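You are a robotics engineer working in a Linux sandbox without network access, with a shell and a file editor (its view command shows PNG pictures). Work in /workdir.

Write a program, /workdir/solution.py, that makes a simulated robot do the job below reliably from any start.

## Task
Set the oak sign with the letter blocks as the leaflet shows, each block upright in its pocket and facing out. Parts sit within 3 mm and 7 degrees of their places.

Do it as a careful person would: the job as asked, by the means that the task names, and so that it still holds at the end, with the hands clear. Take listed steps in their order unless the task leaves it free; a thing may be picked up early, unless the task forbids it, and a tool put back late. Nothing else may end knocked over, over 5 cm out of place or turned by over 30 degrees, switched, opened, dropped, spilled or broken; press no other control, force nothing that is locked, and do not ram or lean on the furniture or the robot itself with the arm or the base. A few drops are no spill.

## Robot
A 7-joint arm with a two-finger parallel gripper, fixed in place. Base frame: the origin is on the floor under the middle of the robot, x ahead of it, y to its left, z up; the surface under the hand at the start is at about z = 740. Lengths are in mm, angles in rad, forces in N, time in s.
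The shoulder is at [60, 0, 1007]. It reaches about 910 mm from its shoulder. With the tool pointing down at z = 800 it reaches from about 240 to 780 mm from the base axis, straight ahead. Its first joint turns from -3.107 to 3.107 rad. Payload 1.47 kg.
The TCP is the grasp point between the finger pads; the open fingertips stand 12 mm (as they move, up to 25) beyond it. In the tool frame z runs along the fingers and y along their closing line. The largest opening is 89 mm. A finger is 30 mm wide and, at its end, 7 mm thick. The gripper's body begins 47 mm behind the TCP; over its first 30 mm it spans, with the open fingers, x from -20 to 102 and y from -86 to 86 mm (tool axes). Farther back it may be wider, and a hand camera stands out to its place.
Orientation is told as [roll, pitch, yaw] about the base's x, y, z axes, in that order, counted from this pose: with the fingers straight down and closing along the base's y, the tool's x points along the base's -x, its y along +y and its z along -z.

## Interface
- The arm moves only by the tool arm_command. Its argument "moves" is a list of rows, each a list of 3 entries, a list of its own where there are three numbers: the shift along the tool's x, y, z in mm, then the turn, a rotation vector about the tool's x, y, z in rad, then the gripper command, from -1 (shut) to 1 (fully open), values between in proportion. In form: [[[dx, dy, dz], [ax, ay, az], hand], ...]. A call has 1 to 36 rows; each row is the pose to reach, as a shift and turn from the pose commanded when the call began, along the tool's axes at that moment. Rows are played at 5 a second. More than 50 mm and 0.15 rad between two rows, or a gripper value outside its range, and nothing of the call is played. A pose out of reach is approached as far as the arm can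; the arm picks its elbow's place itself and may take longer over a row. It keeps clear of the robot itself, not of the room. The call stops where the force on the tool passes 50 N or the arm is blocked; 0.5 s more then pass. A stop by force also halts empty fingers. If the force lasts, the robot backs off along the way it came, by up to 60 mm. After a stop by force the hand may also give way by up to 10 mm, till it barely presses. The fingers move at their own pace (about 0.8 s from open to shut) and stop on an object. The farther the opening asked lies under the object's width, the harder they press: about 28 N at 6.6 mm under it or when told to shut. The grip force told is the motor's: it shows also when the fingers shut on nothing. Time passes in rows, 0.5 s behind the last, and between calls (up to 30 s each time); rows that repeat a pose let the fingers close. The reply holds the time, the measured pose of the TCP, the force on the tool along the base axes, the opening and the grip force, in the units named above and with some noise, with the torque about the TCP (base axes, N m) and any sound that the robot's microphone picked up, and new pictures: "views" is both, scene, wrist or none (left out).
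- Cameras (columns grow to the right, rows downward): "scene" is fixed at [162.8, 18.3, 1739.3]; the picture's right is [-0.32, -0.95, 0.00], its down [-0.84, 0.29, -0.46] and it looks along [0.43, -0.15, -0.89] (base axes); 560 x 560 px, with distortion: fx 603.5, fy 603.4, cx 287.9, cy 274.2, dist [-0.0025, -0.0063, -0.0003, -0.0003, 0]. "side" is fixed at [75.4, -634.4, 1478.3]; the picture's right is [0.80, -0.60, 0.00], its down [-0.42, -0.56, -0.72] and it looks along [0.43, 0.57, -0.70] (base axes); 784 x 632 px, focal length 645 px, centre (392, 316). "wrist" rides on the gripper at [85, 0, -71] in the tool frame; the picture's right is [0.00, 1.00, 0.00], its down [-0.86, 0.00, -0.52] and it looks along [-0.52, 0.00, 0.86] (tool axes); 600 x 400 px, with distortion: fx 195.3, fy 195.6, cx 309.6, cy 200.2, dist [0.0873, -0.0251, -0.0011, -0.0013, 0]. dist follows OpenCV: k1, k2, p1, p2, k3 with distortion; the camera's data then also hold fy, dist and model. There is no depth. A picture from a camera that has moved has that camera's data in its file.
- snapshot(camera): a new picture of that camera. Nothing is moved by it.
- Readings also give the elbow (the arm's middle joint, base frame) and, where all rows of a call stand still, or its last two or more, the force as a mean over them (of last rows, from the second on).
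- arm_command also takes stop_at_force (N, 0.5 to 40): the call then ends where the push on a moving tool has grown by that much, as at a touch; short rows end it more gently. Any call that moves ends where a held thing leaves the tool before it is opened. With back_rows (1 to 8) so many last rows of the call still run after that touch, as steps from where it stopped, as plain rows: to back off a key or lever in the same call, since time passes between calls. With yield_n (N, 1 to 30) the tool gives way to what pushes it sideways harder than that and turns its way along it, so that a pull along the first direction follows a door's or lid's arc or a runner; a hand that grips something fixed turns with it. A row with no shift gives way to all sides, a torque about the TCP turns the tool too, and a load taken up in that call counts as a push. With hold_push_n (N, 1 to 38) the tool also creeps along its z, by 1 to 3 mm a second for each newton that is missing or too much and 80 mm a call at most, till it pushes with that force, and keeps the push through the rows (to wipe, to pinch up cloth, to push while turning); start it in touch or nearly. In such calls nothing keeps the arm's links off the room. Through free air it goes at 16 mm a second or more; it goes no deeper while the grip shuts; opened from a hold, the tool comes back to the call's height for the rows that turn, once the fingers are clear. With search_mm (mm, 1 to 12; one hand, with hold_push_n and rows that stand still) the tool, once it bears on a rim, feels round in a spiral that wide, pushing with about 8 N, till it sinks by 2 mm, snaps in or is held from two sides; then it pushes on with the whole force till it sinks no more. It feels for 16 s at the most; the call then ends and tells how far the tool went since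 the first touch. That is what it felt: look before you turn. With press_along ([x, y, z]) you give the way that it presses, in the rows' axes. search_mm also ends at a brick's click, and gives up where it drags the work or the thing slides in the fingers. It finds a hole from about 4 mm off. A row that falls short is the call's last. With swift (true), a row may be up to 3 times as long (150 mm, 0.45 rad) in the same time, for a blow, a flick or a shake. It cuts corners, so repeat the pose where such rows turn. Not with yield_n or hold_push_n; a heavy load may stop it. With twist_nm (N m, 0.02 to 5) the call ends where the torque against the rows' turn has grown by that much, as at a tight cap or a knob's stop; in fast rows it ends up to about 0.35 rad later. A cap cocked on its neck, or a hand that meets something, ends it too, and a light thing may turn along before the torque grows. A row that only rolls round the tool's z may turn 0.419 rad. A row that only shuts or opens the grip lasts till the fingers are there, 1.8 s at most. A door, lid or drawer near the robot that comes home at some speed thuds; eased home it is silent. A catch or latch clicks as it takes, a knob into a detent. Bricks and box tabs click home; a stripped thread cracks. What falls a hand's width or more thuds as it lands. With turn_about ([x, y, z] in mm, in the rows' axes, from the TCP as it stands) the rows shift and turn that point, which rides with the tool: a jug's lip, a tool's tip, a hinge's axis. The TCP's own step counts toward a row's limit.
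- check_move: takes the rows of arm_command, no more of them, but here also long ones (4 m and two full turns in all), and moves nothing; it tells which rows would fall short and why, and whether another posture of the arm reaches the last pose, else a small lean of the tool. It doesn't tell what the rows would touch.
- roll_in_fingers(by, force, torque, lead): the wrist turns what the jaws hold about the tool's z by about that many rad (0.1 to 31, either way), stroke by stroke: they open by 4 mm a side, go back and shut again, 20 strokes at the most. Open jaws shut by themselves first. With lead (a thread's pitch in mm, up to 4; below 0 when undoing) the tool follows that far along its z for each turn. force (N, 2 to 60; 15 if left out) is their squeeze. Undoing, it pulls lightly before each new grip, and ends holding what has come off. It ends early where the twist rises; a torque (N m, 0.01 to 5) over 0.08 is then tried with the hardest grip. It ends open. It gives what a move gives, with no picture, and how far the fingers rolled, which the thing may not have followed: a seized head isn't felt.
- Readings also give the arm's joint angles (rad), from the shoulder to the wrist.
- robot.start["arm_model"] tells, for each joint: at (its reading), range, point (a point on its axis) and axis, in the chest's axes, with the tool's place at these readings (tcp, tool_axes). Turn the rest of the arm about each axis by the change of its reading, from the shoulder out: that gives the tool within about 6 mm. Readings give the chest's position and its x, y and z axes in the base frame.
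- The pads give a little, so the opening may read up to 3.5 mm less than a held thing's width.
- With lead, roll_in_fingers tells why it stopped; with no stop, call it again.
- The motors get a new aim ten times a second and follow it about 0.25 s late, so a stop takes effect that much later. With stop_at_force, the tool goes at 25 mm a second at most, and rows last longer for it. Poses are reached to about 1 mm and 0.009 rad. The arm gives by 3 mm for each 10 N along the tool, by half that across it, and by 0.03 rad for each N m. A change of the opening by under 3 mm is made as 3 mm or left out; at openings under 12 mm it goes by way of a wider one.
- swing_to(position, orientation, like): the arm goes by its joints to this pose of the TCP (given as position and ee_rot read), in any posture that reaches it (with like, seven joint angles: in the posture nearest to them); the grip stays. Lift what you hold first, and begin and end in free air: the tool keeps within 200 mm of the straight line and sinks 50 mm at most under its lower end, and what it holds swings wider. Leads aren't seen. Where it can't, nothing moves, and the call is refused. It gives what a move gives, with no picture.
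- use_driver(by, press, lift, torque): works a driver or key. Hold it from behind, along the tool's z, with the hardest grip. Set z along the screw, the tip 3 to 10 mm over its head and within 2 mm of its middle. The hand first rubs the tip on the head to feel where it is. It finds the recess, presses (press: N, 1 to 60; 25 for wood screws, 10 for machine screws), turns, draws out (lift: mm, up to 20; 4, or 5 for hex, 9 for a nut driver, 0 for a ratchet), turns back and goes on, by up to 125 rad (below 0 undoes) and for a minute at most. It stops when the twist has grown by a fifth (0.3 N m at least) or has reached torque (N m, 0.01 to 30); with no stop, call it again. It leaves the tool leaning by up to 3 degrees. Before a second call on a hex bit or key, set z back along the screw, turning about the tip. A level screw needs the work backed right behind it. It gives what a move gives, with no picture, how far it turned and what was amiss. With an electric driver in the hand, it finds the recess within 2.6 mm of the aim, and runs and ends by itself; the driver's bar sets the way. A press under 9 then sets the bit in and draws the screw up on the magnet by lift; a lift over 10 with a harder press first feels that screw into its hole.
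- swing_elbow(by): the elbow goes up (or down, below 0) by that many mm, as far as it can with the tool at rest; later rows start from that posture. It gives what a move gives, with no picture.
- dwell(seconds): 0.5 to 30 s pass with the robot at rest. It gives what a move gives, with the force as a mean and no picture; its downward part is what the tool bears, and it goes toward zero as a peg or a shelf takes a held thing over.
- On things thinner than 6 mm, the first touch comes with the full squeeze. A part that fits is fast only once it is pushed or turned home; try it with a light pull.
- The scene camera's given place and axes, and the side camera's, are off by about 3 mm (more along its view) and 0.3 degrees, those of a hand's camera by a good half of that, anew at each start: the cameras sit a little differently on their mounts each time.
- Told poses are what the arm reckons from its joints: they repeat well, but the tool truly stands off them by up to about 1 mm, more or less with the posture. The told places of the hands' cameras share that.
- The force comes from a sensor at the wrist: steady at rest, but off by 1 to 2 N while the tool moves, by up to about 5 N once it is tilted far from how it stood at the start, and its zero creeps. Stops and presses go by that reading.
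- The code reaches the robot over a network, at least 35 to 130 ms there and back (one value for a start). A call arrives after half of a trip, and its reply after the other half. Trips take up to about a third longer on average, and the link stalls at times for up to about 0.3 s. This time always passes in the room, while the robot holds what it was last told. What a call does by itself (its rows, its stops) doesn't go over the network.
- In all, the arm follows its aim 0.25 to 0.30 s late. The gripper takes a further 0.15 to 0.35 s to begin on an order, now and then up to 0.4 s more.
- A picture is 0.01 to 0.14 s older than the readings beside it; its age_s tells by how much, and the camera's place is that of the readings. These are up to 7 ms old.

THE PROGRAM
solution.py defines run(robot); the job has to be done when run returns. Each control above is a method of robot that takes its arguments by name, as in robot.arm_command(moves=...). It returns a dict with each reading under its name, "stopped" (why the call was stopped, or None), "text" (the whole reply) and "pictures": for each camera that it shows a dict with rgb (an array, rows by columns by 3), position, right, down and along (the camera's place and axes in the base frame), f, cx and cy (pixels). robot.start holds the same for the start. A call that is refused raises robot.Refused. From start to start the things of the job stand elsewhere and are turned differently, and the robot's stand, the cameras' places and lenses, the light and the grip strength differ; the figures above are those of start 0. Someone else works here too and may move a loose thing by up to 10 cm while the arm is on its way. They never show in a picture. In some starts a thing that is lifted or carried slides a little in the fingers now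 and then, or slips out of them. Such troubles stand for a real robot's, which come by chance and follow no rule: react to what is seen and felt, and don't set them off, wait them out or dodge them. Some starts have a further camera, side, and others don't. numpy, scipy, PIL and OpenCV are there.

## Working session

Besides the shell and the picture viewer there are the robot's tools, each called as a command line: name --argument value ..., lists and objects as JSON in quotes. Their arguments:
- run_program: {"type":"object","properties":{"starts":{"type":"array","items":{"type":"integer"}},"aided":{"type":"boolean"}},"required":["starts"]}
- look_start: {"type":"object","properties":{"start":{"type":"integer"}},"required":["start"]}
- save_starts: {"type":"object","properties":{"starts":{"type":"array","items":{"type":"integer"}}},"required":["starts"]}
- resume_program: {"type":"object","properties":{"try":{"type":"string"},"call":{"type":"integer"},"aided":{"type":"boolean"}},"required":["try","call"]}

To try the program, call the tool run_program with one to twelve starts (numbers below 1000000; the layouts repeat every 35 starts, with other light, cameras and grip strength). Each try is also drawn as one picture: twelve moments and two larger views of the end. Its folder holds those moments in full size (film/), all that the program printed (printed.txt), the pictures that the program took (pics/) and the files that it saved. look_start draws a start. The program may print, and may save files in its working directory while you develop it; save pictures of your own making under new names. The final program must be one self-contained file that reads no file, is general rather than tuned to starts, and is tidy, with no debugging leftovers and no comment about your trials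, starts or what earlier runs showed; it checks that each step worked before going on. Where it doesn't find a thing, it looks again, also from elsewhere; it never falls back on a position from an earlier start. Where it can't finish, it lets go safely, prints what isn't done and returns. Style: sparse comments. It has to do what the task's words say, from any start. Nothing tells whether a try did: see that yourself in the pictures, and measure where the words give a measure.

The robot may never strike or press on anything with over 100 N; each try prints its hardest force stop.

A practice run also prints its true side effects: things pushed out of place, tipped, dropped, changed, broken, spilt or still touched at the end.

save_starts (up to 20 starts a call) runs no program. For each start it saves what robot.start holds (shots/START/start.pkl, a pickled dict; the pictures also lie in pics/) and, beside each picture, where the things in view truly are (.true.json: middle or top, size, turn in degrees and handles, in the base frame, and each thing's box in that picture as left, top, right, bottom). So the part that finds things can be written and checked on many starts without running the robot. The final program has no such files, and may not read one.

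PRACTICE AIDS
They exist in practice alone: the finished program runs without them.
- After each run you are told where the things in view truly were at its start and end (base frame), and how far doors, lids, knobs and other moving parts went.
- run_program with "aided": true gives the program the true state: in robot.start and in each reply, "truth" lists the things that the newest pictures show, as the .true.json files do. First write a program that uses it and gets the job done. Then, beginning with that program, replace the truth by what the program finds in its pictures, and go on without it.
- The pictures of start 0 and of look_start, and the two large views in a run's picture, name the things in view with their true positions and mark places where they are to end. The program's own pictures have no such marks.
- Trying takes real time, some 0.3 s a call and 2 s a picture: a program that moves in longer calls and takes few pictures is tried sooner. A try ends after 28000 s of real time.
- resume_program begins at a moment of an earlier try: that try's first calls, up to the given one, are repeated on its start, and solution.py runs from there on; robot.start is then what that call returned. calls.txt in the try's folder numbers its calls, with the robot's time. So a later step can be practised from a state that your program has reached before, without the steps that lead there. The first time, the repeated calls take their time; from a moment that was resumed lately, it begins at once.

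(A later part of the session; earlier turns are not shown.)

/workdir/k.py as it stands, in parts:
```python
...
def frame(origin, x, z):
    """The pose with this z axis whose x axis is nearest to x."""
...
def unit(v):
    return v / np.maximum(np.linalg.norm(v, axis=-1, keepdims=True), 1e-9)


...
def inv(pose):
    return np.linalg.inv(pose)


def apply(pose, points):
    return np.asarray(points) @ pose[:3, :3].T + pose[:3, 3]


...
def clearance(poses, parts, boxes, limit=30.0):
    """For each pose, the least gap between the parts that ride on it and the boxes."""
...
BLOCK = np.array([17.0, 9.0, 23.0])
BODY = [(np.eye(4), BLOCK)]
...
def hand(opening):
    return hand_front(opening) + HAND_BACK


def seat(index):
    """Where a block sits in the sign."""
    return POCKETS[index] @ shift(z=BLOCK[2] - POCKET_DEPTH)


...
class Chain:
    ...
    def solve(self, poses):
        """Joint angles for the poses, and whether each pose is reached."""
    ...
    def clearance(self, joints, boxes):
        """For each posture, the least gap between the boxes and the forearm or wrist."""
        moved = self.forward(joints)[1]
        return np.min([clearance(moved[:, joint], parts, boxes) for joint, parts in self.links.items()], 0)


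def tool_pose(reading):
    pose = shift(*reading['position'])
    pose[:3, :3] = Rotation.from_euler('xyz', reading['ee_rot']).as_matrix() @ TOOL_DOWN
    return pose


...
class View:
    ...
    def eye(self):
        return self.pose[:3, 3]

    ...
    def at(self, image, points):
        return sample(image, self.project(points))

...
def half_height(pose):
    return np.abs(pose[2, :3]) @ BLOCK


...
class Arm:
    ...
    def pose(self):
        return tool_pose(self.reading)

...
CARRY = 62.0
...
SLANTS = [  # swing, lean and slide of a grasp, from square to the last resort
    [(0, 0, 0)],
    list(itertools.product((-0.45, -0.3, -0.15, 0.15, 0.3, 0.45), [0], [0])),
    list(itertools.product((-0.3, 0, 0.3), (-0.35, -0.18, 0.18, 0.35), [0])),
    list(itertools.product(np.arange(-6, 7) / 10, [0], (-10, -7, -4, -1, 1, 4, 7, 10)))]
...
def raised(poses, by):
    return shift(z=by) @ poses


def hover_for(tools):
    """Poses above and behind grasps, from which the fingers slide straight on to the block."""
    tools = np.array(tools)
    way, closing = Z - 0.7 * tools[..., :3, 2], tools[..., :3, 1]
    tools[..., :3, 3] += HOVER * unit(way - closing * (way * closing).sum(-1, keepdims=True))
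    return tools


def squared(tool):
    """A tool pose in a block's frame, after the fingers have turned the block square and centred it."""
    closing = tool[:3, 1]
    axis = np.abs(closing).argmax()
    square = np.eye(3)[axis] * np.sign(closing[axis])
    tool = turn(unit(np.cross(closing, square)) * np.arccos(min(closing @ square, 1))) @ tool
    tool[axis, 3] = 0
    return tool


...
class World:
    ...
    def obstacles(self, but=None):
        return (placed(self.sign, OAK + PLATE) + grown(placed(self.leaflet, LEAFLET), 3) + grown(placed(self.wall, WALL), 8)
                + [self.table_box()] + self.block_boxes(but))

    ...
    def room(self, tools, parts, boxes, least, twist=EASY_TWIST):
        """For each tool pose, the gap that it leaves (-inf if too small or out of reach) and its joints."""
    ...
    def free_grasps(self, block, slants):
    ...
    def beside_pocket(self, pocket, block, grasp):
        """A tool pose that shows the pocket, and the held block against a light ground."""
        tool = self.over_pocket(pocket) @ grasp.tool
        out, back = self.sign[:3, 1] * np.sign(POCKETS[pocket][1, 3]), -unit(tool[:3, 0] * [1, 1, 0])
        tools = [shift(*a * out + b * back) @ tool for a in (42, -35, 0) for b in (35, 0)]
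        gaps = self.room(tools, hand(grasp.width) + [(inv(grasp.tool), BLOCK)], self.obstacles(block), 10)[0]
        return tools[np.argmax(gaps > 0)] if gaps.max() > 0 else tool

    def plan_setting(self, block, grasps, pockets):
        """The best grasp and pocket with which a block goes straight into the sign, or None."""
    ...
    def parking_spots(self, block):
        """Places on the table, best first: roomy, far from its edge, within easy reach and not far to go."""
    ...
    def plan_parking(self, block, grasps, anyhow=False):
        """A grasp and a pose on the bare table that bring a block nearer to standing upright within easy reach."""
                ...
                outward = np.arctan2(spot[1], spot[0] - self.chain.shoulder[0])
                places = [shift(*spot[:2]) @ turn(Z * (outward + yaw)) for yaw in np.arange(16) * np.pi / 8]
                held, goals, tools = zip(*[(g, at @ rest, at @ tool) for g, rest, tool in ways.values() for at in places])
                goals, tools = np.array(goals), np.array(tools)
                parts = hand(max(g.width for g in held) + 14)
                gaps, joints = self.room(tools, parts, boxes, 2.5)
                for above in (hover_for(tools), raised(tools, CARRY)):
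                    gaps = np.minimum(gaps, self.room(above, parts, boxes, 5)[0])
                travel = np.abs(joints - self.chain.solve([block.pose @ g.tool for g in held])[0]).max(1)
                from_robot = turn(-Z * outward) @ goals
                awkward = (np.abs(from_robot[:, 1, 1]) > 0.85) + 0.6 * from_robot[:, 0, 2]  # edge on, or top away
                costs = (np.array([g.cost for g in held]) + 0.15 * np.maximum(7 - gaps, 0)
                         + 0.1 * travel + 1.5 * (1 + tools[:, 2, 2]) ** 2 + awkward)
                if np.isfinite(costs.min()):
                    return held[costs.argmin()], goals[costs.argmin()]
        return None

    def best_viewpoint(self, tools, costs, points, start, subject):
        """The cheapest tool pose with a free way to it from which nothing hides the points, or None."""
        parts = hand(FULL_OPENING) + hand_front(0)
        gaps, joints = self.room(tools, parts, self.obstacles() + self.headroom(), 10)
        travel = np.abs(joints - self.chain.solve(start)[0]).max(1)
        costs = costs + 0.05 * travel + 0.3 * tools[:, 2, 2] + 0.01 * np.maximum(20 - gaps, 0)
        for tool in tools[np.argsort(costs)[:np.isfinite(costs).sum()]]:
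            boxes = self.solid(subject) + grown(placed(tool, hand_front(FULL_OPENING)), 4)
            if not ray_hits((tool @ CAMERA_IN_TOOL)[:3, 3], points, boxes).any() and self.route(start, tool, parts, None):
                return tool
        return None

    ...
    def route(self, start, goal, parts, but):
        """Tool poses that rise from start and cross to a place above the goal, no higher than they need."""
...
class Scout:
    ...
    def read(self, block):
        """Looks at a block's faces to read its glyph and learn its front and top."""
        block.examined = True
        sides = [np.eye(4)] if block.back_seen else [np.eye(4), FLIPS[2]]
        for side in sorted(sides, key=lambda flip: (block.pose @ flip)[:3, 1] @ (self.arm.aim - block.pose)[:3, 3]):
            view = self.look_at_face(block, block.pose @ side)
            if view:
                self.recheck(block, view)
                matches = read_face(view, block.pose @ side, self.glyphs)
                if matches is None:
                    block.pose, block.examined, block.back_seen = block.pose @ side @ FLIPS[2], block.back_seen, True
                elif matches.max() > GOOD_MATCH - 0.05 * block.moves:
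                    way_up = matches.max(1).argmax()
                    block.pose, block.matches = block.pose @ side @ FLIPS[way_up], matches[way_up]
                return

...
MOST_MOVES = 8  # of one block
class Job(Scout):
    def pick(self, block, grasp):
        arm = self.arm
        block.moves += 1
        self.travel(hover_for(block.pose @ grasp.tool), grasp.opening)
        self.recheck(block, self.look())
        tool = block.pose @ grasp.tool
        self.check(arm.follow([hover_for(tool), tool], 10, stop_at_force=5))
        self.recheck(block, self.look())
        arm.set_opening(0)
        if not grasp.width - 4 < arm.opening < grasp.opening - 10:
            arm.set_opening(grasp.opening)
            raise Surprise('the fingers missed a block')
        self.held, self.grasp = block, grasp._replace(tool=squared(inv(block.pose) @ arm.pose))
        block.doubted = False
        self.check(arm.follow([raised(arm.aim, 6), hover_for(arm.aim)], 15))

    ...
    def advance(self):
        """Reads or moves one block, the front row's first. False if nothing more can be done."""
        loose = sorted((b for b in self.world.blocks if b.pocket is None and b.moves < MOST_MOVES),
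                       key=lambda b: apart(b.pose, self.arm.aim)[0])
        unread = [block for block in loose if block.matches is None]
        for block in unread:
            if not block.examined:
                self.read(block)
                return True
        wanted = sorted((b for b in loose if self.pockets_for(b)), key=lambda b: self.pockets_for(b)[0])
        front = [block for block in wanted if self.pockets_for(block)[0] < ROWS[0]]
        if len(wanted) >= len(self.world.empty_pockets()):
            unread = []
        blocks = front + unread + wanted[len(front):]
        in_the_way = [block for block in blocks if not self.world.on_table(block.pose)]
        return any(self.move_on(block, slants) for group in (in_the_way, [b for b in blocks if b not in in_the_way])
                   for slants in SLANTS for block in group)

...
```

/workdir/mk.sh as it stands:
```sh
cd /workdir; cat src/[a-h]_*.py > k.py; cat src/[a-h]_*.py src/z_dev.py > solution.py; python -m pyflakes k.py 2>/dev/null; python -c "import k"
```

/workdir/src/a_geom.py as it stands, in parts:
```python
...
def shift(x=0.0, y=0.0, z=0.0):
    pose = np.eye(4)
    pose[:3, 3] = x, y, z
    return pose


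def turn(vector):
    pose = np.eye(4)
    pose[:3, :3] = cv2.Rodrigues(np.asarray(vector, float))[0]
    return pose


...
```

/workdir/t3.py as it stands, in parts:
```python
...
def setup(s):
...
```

```bash
cd /workdir && cat t31.py; sed -n 820,842p k.py; python - <<'E'
import cv2,glob,numpy as np
f=sorted(glob.glob('runs/023_start7019/pics/*_wrist.png'))
f=[x for x in f if 420<=int(x.split('/')[-1][:3])<=616]
print(len(f),[x.split('/')[-1][:3] for x in f])
ims=[]
for x in f[-42:]:
    i=cv2.resize(cv2.imread(x),(300,200)); cv2.putText(i,x.split('/')[-1][:3],(3,15),0,.5,(0,255,255),1); ims.append(i)
while len(ims)%6: ims.append(ims[0]*0)
cv2.imwrite('v/b.png',np.vstack([np.hstack(ims[i:i+6]) for i in range(0,len(ims),6)]))
E
```

```text
from t3 import *
import sys
# whole-job planner rehearsal: are there views, grasps and routes for every layout?
def rehearse(s,lying=None):
    d,w=setup(s); rng=np.random.default_rng(s+(lying or 0)); out=[]; at=[tool_pose(d)]
    def go(goal,parts,but,tag):
        if w.route(at[0],goal,parts,but) is None: out.append('NOROUTE-'+tag)
        at[0]=goal
    want=dict(zip(map(id,w.blocks),[5,6,7,8,9,10,0,1,2,3,4]))
    if lying:
        for b,rest in zip(w.blocks[::3],[turn(-X*np.pi/2),turn(X*np.pi/2),turn(Y*np.pi/2),turn(Y*np.pi)]):
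            b.pose=shift(*b.pose[:2,3]*0.85,740+half_height(rest))@turn(Z*rng.uniform(0,7))@rest
            while clearance([raised(b.pose,3)],BODY,w.obstacles(b))[0]<2: b.pose=shift(*rng.normal(0,20,2))@b.pose
    nv=''
    for b in w.blocks:
        c=0
        for side in (b.pose,b.pose@FLIPS[2]) if not lying else ():
            face=face_of(side)
            tools=viewpoints(face[:3,3],heading(side)+np.arange(12)*np.pi/6,(0.6,0.85,1.1),(135,170,220))
            sight=face[:3,3]-(tools@CAMERA_IN_TOOL)[:,:3,3]; sharp=195*(sight@face[:3,1])/(sight**2).sum(1); good=sharp>0.6
            v=w.best_viewpoint(tools[good],-sharp[good],raster(face,(15,20),10).reshape(-1,3),at[0],b)
            if v is not None: c+=1; at[0]=v
        nv+=str(c); b.matches=np.zeros(11)
    for it in range(40):
        loose=sorted((b for b in w.blocks if b.pocket is None and b.moves<7),key=lambda b:want[id(b)]); done=False
        for (n,sl),b in itertools.product(enumerate(SLANTS),loose):
            gs=w.free_grasps(b,sl); p=w.plan_setting(b,gs,[want[id(b)]]); q=p or w.plan_parking(b,gs)
            if not q: continue
            g=q[0]; b.moves+=1; go(hover_for(b.pose@g.tool),hand(g.opening),None,'pick'); at[0]=hover_for(b.pose@g.tool)
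            g=g._replace(tool=squared(g.tool)); parts=hand(g.width)+[(inv(g.tool),BLOCK)]
            if p: go(w.beside_pocket(p[1],b,g),parts,b,'set'); b.pose=w.sign@seat(p[1]); b.pocket=p[1]
            else: go(raised(q[1]@g.tool,CARRY),parts,b,'park'); b.pose=q[1]; out.append('P%d'%n)
            at[0]=hover_for(b.pose@g.tool); done=True; break
        if not done: break
    left=sum(b.pocket is None for b in w.blocks)
    print(s,len(w.blocks),nv.replace('2','.'),*out,'LEFT %d'%left if left else '',flush=True)

if sys.argv[1]=='old': Chain.steady=staticmethod(lambda q:np.ones(len(q),bool))
if sys.argv[1]=='wide': Chain.steady=staticmethod(lambda q:(np.abs(q[:,1])>0.3)|(q[:,5]>0.14)|(np.abs(q[:,4])>0.9))
for s in sys.argv[3:]: rehearse(int(s),int(sys.argv[2]))
    [(0, 0, 0)],
    list(itertools.product((-0.45, -0.3, -0.15, 0.15, 0.3, 0.45), [0], [0])),
    list(itertools.product((-0.3, 0, 0.3), (-0.35, -0.18, 0.18, 0.35), [0])),
    list(itertools.product(np.arange(-6, 7) / 10, [0], (-10, -7, -4, -1, 1, 4, 7, 10)))]


class Block:
    def __init__(self, pose):
        self.pose = pose
        self.matches = None  # how well its glyph matches each tile, once read
        self.back_seen = False
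        self.examined = False  # nothing more is to be seen of it where it stands
        self.doubted = False
        self.pocket = None
        self.moves = 0

    @property
    def box(self):
        return self.pose, BLOCK


def raised(poses, by):
    return shift(z=by) @ poses
39 ['424', '426', '433', '438', '443', '445', '453', '458', '463', '465', '478', '483', '488', '493', '498', '503', '509', '515', '521', '523', '532', '536', '542', '544', '551', '555', '561', '563', '570', '574', '579', '581', '588', '592', '597', '600', '607', '611', '616']
```

View /workdir/v/b.png

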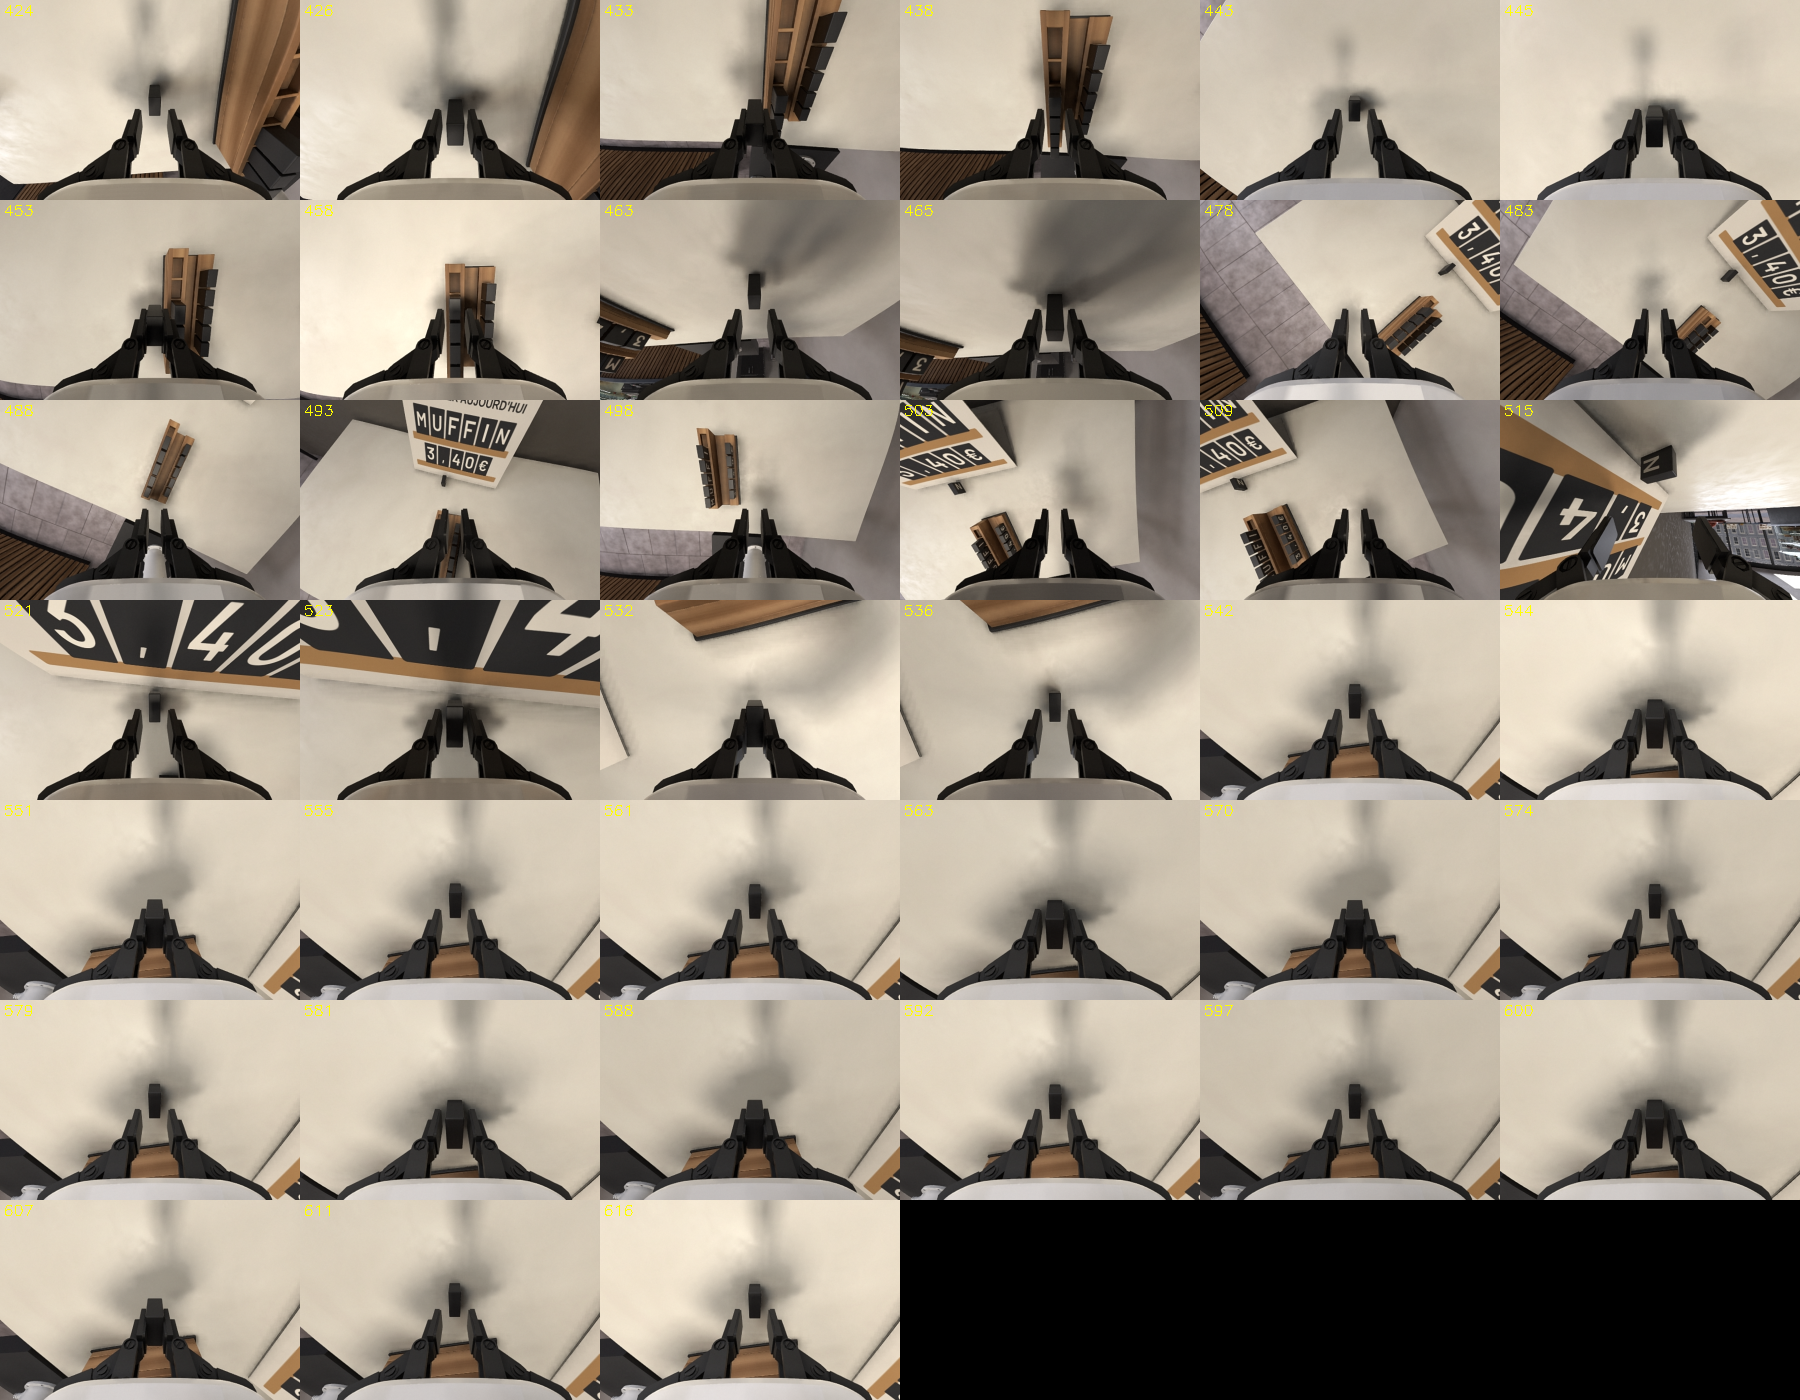

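```bash
cd /workdir && cat t3.py | head -40; cat > t40.py <<'E'
from t3 import *
d,w=setup(19)
for b,p in zip(w.blocks,[5,6,7,8,9,10,0,1,2,3,4]):
    b.matches=np.zeros(11)
    if p!=10: b.pose=w.sign@seat(p); b.pocket=p
b=w.blocks[5]
print(w.sign[:3,3],w.leaflet[:3,3])
for yaw in (-97,83):
  for r in (1,-1):
    b.pose=shift(505,340,757)@turn(Z*np.radians(yaw))@turn(Y*r*np.pi/2)
    print('top dir',b.pose[:3,2].round(2),[s.round() for s in w.parking_spots(b)])
    for n,sl in enumerate(SLANTS[:1]):
        gs=w.free_grasps(b,sl)
        print(n,len(gs),sorted({(int(g.width),int(round(np.degrees(np.arcsin(-g.tool[2,2]))))) for g in gs}))
        q=w.plan_parking(b,gs)
        print(q and (q[1][:3,3].round(),q[1][:3,2].round(2)))
E
python t40.py; python t31.py new 100 2 19
```

```text
from k import *
from tl import load,pickle
import time,sys
L=pickle.load(open('leaf.pkl','rb'))
def T(t): return shift(*t['centre'])@turn(Z*np.radians(t['yaw']))
def setup(s):
    d,th=load(s); ch=Chain(d); w=World(ch)
    w.sign=T([t for t in th if 'oak' in t['name']][0]); w.sign[2,3]=740
    w.leaflet=L[s].copy(); w.leaflet[2,3]=740
    w.blocks=[Block(T(t)) for t in th if 'block' in t['name']]
    P=np.array([b.pose[:2,3] for b in w.blocks]+[w.sign[:2,3]])
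    m=np.zeros(GROUND.shape[:2],np.uint8)
    ij=((P-GROUND[0,0,:2])/CELL).round().astype(np.int32)
    cv2.fillConvexPoly(m,cv2.convexHull(ij[:,::-1].copy()),1)
    w.table_cells=ndimage.binary_dilation(m,iterations=20); w.wall=w.leaflet@shift(y=105) if s!=11 else shift(935,0,740)@turn(-Z*np.pi/2)
    return d,w
if __name__=='__main__':
  for s in map(int,sys.argv[1:]):
    d,w=setup(s); t0=time.time()
    rng=np.random.default_rng(s); order=rng.permutation(11)
    want={id(b):int(p) for b,p in zip(w.blocks,order)}
    at=tool_pose(d); out=[]
    def go(goal,parts,but,tag):
        global at
        r=w.route(at,goal,parts,but)
        if r is None: out.append('NOROUTE-'+tag)
        at=goal
    # viewpoints
    nv=[]
    for b in w.blocks:
        c=0
        for side in (b.pose,b.pose@FLIPS[2]):
            face = face_of(side)
            tools = viewpoints(face[:3, 3], heading(side) + np.arange(12) * np.pi / 6, (0.6, 0.85, 1.1), (135, 170, 220))
            sight = face[:3, 3] - (tools @ CAMERA_IN_TOOL)[:, :3, 3]
            sharp = 195 * (sight @ face[:3, 1]) / (sight ** 2).sum(1); good=sharp>0.6
            v=w.best_viewpoint(tools[good],-sharp[good],raster(face, (15, 20), 10).reshape(-1, 3),hand(89),w.chain.solve(at)[0][0],b)
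            if v is not None: c+=1; go(v,hand(89),None,'view')
        nv.append(c); b.matches=np.zeros(11)
    t1=time.time()
[457. 150. 740.] [869.44452808 197.77672442 740.        ]
top dir [-0.12 -0.99  0.  ] [array([500., 335., 760.]), array([570., -10., 760.]), array([525., -90., 760.]), array([595., 325., 760.]), array([410., 340., 760.])]
0 685 [(18, -40), (18, -30), (18, -20), (18, -10), (18, 0), (18, 10), (18, 20), (18, 30), (18, 40), (46, 0)]
(array([500., 335., 757.]), array([-0.13, -0.99,  0.  ]))
top dir [0.12 0.99 0.  ] [array([500., 335., 760.]), array([570., -10., 760.]), array([525., -90., 760.]), array([595., 325., 760.]), array([410., 340., 760.])]
0 685 [(18, -40), (18, -30), (18, -20), (18, -10), (18, 0), (18, 10), (18, 20), (18, 30), (18, 40), (46, 0)]
(array([500., 335., 763.]), array([0., 0., 1.]))
top dir [0.12 0.99 0.  ] [array([500., 335., 760.]), array([570., -10., 760.]), array([525., -90., 760.]), array([595., 325., 760.]), array([410., 340., 760.])]
0 685 [(18, -40), (18, -30), (18, -20), (18, -10), (18, 0), (18, 10), (18, 20), (18, 30), (18, 40), (46, 0)]
(array([500., 335., 763.]), array([0., 0., 1.]))
top dir [-0.12 -0.99  0.  ] [array([500., 335., 760.]), array([570., -10., 760.]), array([525., -90., 760.]), array([595., 325., 760.]), array([410., 340., 760.])]
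0 685 [(18, -40), (18, -30), (18, -20), (18, -10), (18, 0), (18, 10), (18, 20), (18, 30), (18, 40), (46, 0)]
(array([500., 335., 757.]), array([-0.13, -0.99,  0.  ]))
2 11 00000000000 P0 P0 P0 P0 P0 P0 P0 P0 P0 P0 P0 P0 P0 P0 P0 P0 P0 LEFT 2
19 11 00000000000 P0 P0 P0 P0 P0 P0 P0 P0 P0 P0 P0 LEFT 1
```

```bash
cd /workdir; cat > t41.py <<'E'
from t3 import *
d,w=setup(19)
for b,p in zip(w.blocks,[5,6,7,8,9,10,0,1,2,3,4]):
    b.matches=np.zeros(11)
    if p!=10: b.pose=w.sign@seat(p); b.pocket=p
b=w.blocks[5]
for spot in ((500,335),(570,-10),(525,-90)):
  outward=np.arctan2(spot[1],spot[0]-60)
  for yaw in np.arange(16)*np.pi/8:
    b.pose=shift(*spot,757)@turn(Z*(outward+yaw))@turn(Y*np.pi/2)
    t=time.time()
    gs=w.free_grasps(b,SLANTS[0])
    t1=time.time()
    q=w.plan_parking(b,gs)
    print(spot,int(np.degrees(yaw)),sorted({(int(round(np.degrees(np.arcsin(-g.tool[2,2])))),'up' if (b.pose@g.tool)[2,0]>0 else 'dn') for g in gs if -g.tool[2,2]>0.4}),q and (q[1][:3,2].round(2)),'%.2f %.2f'%(t1-t,time.time()-t1))
E
python t41.py
```

```text
(500, 335) 0 [(30, 'dn')] [0. 0. 1.] 0.54 0.09
(500, 335) 22 [(30, 'dn')] [0. 0. 1.] 0.55 0.10
(500, 335) 45 [(30, 'dn'), (30, 'up'), (40, 'dn'), (40, 'up')] [0. 0. 1.] 0.57 0.17
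(500, 335) 67 [(30, 'dn'), (30, 'up'), (40, 'dn'), (40, 'up'), (50, 'up'), (60, 'up'), (70, 'up')] [0. 0. 1.] 0.55 0.18
(500, 335) 90 [(30, 'dn'), (30, 'up'), (40, 'dn'), (40, 'up'), (50, 'up'), (60, 'up'), (70, 'up')] [0. 0. 1.] 0.53 0.18
(500, 335) 112 [(30, 'dn'), (30, 'up'), (40, 'dn'), (40, 'up'), (50, 'up'), (60, 'up'), (70, 'up')] [0. 0. 1.] 0.55 0.19
(500, 335) 135 [(30, 'dn'), (30, 'up'), (40, 'dn'), (40, 'up'), (50, 'up'), (60, 'up')] [0. 0. 1.] 0.56 0.19
(500, 335) 157 [(30, 'dn'), (30, 'up'), (40, 'dn'), (40, 'up')] [0. 0. 1.] 0.56 0.17
(500, 335) 180 [(30, 'up'), (40, 'up')] [0. 0. 1.] 0.54 0.11
(500, 335) 202 [(30, 'dn'), (30, 'up'), (40, 'up')] [-0.13 -0.99  0.  ] 0.55 0.30
(500, 335) 225 [(30, 'up'), (40, 'up')] [-0.13 -0.99  0.  ] 0.56 0.28
(500, 335) 247 [(30, 'up'), (40, 'up')] [-0.13 -0.99  0.  ] 0.55 0.27
(500, 335) 270 [(30, 'up'), (40, 'up'), (50, 'up')] [0. 0. 1.] 0.54 0.16
(500, 335) 292 [(30, 'dn'), (30, 'up'), (40, 'dn'), (40, 'up'), (50, 'up'), (60, 'up'), (70, 'up')] [0. 0. 1.] 0.57 0.19
(500, 335) 315 [(30, 'dn'), (30, 'up'), (40, 'dn'), (40, 'up')] [0. 0. 1.] 0.57 0.17
(500, 335) 337 [(30, 'dn')] [0. 0. 1.] 0.54 0.09
(570, -10) 0 [(30, 'dn'), (40, 'dn')] [0. 0. 1.] 0.54 0.11
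(570, -10) 22 [(30, 'dn'), (40, 'dn')] [0. 0. 1.] 0.57 0.10
(570, -10) 45 [(30, 'dn'), (30, 'up'), (40, 'dn'), (40, 'up'), (50, 'up'), (60, 'up')] [0. 0. 1.] 0.56 0.18
(570, -10) 67 [(30, 'dn'), (30, 'up'), (40, 'dn'), (40, 'up'), (50, 'up'), (60, 'up'), (70, 'up')] [0. 0. 1.] 0.53 0.19
(570, -10) 90 [(30, 'up'), (40, 'up')] [-0.69  0.72  0.  ] 0.52 0.27
(570, -10) 112 [(30, 'up'), (40, 'up')] [-0.69  0.72  0.  ] 0.52 0.28
(570, -10) 135 [(30, 'dn'), (30, 'up'), (40, 'up'), (50, 'up')] [0. 0. 1.] 0.54 0.19
(570, -10) 157 [(30, 'dn'), (30, 'up')] [0. 0. 1.] 0.53 0.15
(570, -10) 180 [(40, 'up'), (50, 'up'), (60, 'up')] [0. 0. 1.] 0.53 0.12
(570, -10) 202 [(30, 'dn'), (30, 'up')] [0. 0. 1.] 0.52 0.14
(570, -10) 225 [(30, 'dn'), (30, 'up'), (40, 'dn'), (40, 'up'), (50, 'up'), (60, 'up')] [0. 0. 1.] 0.54 0.19
(570, -10) 247 [(30, 'dn'), (30, 'up'), (40, 'dn'), (40, 'up'), (50, 'up'), (60, 'up'), (70, 'up')] [0. 0. 1.] 0.53 0.19
(570, -10) 270 [(30, 'dn'), (30, 'up'), (40, 'dn'), (40, 'up'), (50, 'up'), (60, 'up'), (70, 'up')] [0. 0. 1.] 0.52 0.18
(570, -10) 292 [(30, 'dn'), (30, 'up'), (40, 'dn'), (40, 'up'), (50, 'up'), (60, 'up'), (70, 'up')] [0. 0. 1.] 0.52 0.18
(570, -10) 315 [(30, 'dn'), (30, 'up'), (40, 'dn'), (40, 'up'), (50, 'up'), (60, 'up')] [0. 0. 1.] 0.56 0.18
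(570, -10) 337 [(30, 'dn'), (40, 'dn')] [0. 0. 1.] 0.53 0.10
(525, -90) 0 [(30, 'dn'), (40, 'dn')] [0. 0. 1.] 0.49 0.10
(525, -90) 22 [(30, 'dn'), (40, 'dn')] [0. 0. 1.] 0.49 0.10
(525, -90) 45 [(30, 'dn'), (30, 'up'), (40, 'dn'), (40, 'up'), (50, 'up'), (60, 'up'), (70, 'up')] [0. 0. 1.] 0.49 0.19
(525, -90) 67 [(30, 'dn'), (30, 'up'), (40, 'dn'), (40, 'up'), (50, 'up'), (60, 'up'), (70, 'up')] [0. 0. 1.] 0.50 0.18
(525, -90) 90 [(30, 'dn'), (30, 'up'), (40, 'dn'), (40, 'up'), (50, 'up'), (60, 'up')] [0. 0. 1.] 0.49 0.18
(525, -90) 112 [(30, 'dn'), (30, 'up'), (40, 'dn'), (40, 'up'), (50, 'up'), (60, 'up')] [0. 0. 1.] 0.51 0.18
(525, -90) 135 [(30, 'dn'), (30, 'up'), (40, 'dn'), (40, 'up'), (50, 'up'), (60, 'up')] [0. 0. 1.] 0.51 0.19
(525, -90) 157 [(30, 'dn'), (30, 'up')] [0. 0. 1.] 0.50 0.15
(525, -90) 180 [(40, 'up'), (50, 'up'), (60, 'up')] [0. 0. 1.] 0.51 0.08
(525, -90) 202 [(30, 'dn'), (30, 'up')] [0. 0. 1.] 0.51 0.15
(525, -90) 225 [(30, 'dn'), (30, 'up'), (40, 'dn'), (40, 'up'), (50, 'up'), (60, 'up')] [0. 0. 1.] 0.50 0.19
(525, -90) 247 [(30, 'dn'), (30, 'up'), (40, 'dn'), (40, 'up'), (50, 'up'), (60, 'up'), (70, 'up')] [0. 0. 1.] 0.51 0.19
(525, -90) 270 [(30, 'dn'), (30, 'up'), (40, 'dn'), (40, 'up'), (50, 'up'), (60, 'up'), (70, 'up')] [0. 0. 1.] 0.50 0.19
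(525, -90) 292 [(30, 'dn'), (30, 'up'), (40, 'dn'), (40, 'up'), (50, 'up'), (60, 'up'), (70, 'up')] [0. 0. 1.] 0.52 0.19
(525, -90) 315 [(30, 'dn'), (30, 'up'), (40, 'dn'), (40, 'up'), (50, 'up'), (60, 'up'), (70, 'up')] [0. 0. 1.] 0.51 0.20
(525, -90) 337 [(30, 'dn'), (40, 'dn')] [0. 0. 1.] 0.52 0.11
```

```bash
cd /workdir && nproc && cp k.py final_b.py && python - <<'E'
p='src/g_plan.py'; s=open(p).read()
s=s.replace("""        self.pocket = None
        self.moves = 0

""","""        self.pocket = None
        self.taken_from = []

""")
s=s.replace('''def squared(tool):''','''def righting(pose):
    """The tool pose from which a block on its side can be stood up: aslant over its top end."""
    way = unit(1.2 * pose[:3, 2] + Z)
    return frame(pose[:3, 3] + 30 * way, Z, -way)


def much_like(poses, other):
    return (np.abs(inv(other) @ poses - np.eye(4)) < [0.6, 0.6, 0.6, 60]).all((1, 2))


def squared(tool):''')
old=s[s.index("                travel = np.abs(joints - self.chain.solve([block.pose @ g.tool for g in held])[0]).max(1)"):s.index("    def best_viewpoint(")]
new='''                travel = np.abs(joints - self.chain.solve([block.pose @ g.tool for g in held])[0]).max(1)
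                costs = (np.array([g.cost for g in held]) + 0.15 * np.maximum(7 - gaps, 0) + 0.1 * travel
                         + 1.5 * (1 + tools[:, 2, 2]) ** 2 + self.awkwardness(block, goals, outward))
                if np.isfinite(costs.min()):
                    return held[costs.argmin()], goals[costs.argmin()]
        return None

    def awkwardness(self, block, poses, outward):
        """How hard it would be to go on with a block from each of some poses on the table."""
        from_robot = turn(-Z * outward) @ poses
        edge_on, top_away = np.abs(from_robot[:, 1, 1]) > 0.85, from_robot[:, 0, 2]
        costs = edge_on + 0.6 * top_away + 4 * sum(much_like(poses, past) for past in block.taken_from + [block.pose])
        if abs(poses[0, 2, 2]) < 0.5:
            tools = np.array([righting(pose) for pose in poses])
            gaps = [self.room(at, hand(32), self.obstacles(block), 4)[0] for at in (tools, hover_for(tools))]
            costs += 3 * (np.minimum(*gaps) < 0)
        return costs

'''
s=s.replace(old,new)
if not s.endswith('\n\n\n'): s=s.rstrip('\n')+'\n\n\n'
open(p,'w').write(s)
p='src/h_job.py'; s=open(p).read()
s=s.replace("GOOD_MATCH - 0.05 * block.moves","GOOD_MATCH - 0.05 * len(block.taken_from)")
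s=s.replace("        block.moves += 1\n","        block.taken_from.append(block.pose)\n")
s=s.replace("b.moves < MOST_MOVES","len(b.taken_from) < MOST_MOVES")
open(p,'w').write(s)
E
grep -n "\.moves" src/*.py; cp solution.py /tmp/sol_keep.py; sh mk.sh; cp /tmp/sol_keep.py solution.py
cat > t42.py <<'E'
import os,sys
os.environ['OMP_NUM_THREADS']=os.environ['OPENBLAS_NUM_THREADS']='1'
if sys.argv[1]=='old':
    import final_b; sys.modules['k']=final_b
from t3 import *
RESTS={'up':turn(-X*np.pi/2),'down':turn(X*np.pi/2),'s1':turn(Y*np.pi/2),'s2':turn(-Y*np.pi/2),'inv':turn(Y*np.pi),'std':np.eye(4)}
def trial(seed):
    s=seed%35; d,w=setup(s); rng=np.random.default_rng(seed); out=[]; at=[tool_pose(d)]
    def go(goal,parts,but,tag):
        if w.route(at[0],goal,parts,but) is None: out.append('NOROUTE-'+tag)
        at[0]=goal
    n=int(rng.choice([0,2,4,5,7,9,10,10]))
    for b,p in zip(w.blocks,[5,6,7,8,9,10,0,1,2,3,4]):
        b.matches=np.zeros(11); b.taken_from=[]
        if p<n: b.pose=w.sign@seat(p); b.pocket=p
        if p==n: blk=b
    b=blk; name=rng.choice(list(RESTS)); rest=RESTS[name]; f=rng.uniform(0,1)
    xy=b.pose[:2,3]*(1-f)+f*w.sign[:2,3]+rng.normal(0,15,2)
    b.pose=shift(*xy,740+half_height(rest))@turn(Z*rng.uniform(0,7))@rest
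    while clearance([raised(b.pose,3)],BODY,w.obstacles(b))[0]<2: b.pose=shift(*rng.normal(0,20,2))@b.pose
    first=b.pose
    for it in range(8):
        for k,sl in enumerate(SLANTS):
            gs=w.free_grasps(b,sl); p=w.plan_setting(b,gs,[n]); q=p or w.plan_parking(b,gs)
            if q: break
        if not q: out.append('NOGRASP'); break
        g=q[0]; b.taken_from.append(b.pose); go(hover_for(b.pose@g.tool),hand(g.opening),None,'pick')
        g=g._replace(tool=squared(g.tool)); parts=hand(g.width)+[(inv(g.tool),BLOCK)]
        if p: go(w.beside_pocket(p[1],b,g),parts,b,'set'); b.pocket=n; break
        go(raised(q[1]@g.tool,CARRY),parts,b,'park'); b.pose=q[1]; out.append('P%d%s'%(k,'isu'[int(round(b.pose[2,2]))+1]))
        at[0]=hover_for(b.pose@g.tool)
    return '%d L%d n%d %s %s %s %s'%(seed,s,n,name,apply(inv(w.sign),first[:3,3])[:2].round(),' '.join(out),'LEFT' if b.pocket is None else '')
if __name__=='__main__':
    from multiprocessing import Pool
    with Pool(os.cpu_count()) as p:
        for r in p.imap(trial,eval(sys.argv[2])): print(r,flush=True)
E
time python t42.py new "range(12)"
```

```text
2
0 L0 n10 s2 [31. 88.] P1s P0u 
1 L1 n5 s2 [-60.  78.] P0s P0u 
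2 L2 n10 down [319. 160.] P0u 
3 L3 n10 up [-192.   -5.] P0s P0u 
4 L4 n9 std [38. 83.] P3u 
5 L5 n9 inv [ 43. -83.] P0s P0u 
6 L6 n5 s2 [ 119. -106.] P0u 
7 L7 n10 s2 [ 58. 103.] P0u 
8 L8 n9 down [-116.   90.] P0u 
9 L9 n5 std [ 45. 107.]  
10 L10 n10 std [  97. -117.]  
11 L11 n2 up [-46. 119.] P0s P0s P0u 
real	0m21.301s
user	0m34.934s
sys	0m0.829s
```

```bash
cd /workdir && (python t42.py new "range(350)" > r42_new.txt; python t42.py old "range(350)" > r42_old.txt; for f in r42_new.txt r42_old.txt; do echo $f; grep -c LEFT $f; grep -E "LEFT|NOROUTE" $f; awk '{n=gsub(/ P[0-3]/,"&"); c[n]++} END{for(k in c) print k,c[k]}' $f | sort -n | tr '\n' ';'; echo; done)
```

```text
Still running in the background as job /tmp/bash_jobs.1000/544051bfdcec (pid 2164).
```

```bash
cat /tmp/bash_jobs.1000/544051bfdcec/stdout /tmp/bash_jobs.1000/544051bfdcec/stderr; cd /workdir; awk '{n=gsub(/ P[0-3]/,"&"); if(n>=3) print}' r42_new.txt
```

```text
r42_new.txt
2
43 L8 n7 s2 [-43. -88.] P0u NOROUTE-pick 
210 L0 n4 inv [105.  80.] NOGRASP LEFT
265 L20 n9 down [319. 203.] NOGRASP LEFT
332 L17 n5 up [-57. -92.] P0u NOROUTE-pick 
0 69;1 109;2 146;3 25;5 1;
r42_old.txt
16
11 L11 n2 up [-46. 119.] P0s P0s P0s P0s P0s P0s P0s P0s LEFT
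36 L1 n5 down [-180.  178.] P0s P0s P0s P0s P0s P0s P0s P0s LEFT
43 L8 n7 s2 [-43. -88.] P0u NOROUTE-pick 
62 L27 n5 s2 [  6. 110.] P0s P0s P0s P0s P0s P0s P0s P0s LEFT
86 L16 n10 s2 [-65.  91.] P0s P0s P0s P0s P0s P0s P0s P0s LEFT
90 L20 n9 s1 [114. 107.] P0s P0s P0s P0s P0s P0s P0s P0s LEFT
99 L29 n10 s2 [ 10. 152.] P0s P0s P0s P0s P0s P0s P0s P0s LEFT
115 L10 n9 inv [ 29. 179.] P0s P0s P0s P0s P0s P0s P0s P0s LEFT
169 L29 n10 s1 [24. 84.] P0s P0s P0s P0s P0s P0s P0s P0s LEFT
209 L34 n9 down [ 51. 129.] P0s P0s P0s P0s P0s P0s P0s P0s LEFT
210 L0 n4 inv [105.  80.] NOGRASP LEFT
226 L16 n10 inv [38. 78.] P0s P0s P0s P0s P0s P0s P0s P0s LEFT
265 L20 n9 down [319. 203.] NOGRASP LEFT
276 L31 n9 inv [ -1. 198.] P0s P0s P0s P0s P0s P0s P0s P0s LEFT
311 L31 n4 up [ 147. -103.] P0s P0s P0s P0s P0s P0s P0s P0s LEFT
332 L17 n5 up [-57. -92.] P0u NOROUTE-pick 
339 L24 n0 down [-101. -134.] P0s P0s P0s P0s P0s P0s P0s P0s LEFT
342 L27 n10 s2 [127.  83.] P0s P0s P0s P0s P0s P0s P0s P0s LEFT
0 69;1 107;2 139;3 21;8 14;
11 L11 n2 up [-46. 119.] P0s P0s P0u 
14 L14 n2 inv [-16. 130.] P0i P0s P0u 
34 L34 n0 up [ 1. 93.] P0s P0s P0u 
36 L1 n5 down [-180.  178.] P0s P0s P0u 
47 L12 n0 inv [-61. -82.] P1i P0s P0u 
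58 L23 n7 down [-85.  91.] P3s P0s P0u 
111 L6 n5 up [162. -85.] P0s P0s P0u 
144 L4 n4 inv [152.  73.] P0i P0s P0u 
170 L30 n10 inv [ 4. 80.] P1i P0s P0u 
172 L32 n4 down [ 72. -94.] P0s P0s P0u 
173 L33 n10 up [141.  85.] P0s P0s P0u 
181 L6 n9 inv [-18.  89.] P0i P0s P0u 
199 L24 n5 inv [-98. -88.] P0i P0s P0u 
226 L16 n10 inv [38. 78.] P0s P0s P0u 
234 L24 n5 inv [-105.  -93.] P0i P0s P0u 
236 L26 n7 inv [-111.   91.] P0i P0s P0u 
250 L5 n5 down [ 46. -95.] P0s P0s P0u 
257 L12 n10 inv [-6. 90.] P1i P0s P0u 
276 L31 n9 inv [ -1. 198.] P0s P0s P0u 
283 L3 n2 inv [183. -40.] P0i P0s P0u 
302 L22 n10 inv [-159.   16.] P0i P0s P0u 
308 L28 n9 inv [-60.  78.] P0i P0s P0u 
320 L5 n4 inv [32. 82.] P3i P0s P0u 
338 L23 n7 inv [-70.  87.] P0i P0s P0u 
339 L24 n0 down [-101. -134.] P0s P0s P0s P0s P0u 
340 L25 n0 inv [  20. -110.] P3i P0s P0u 
```

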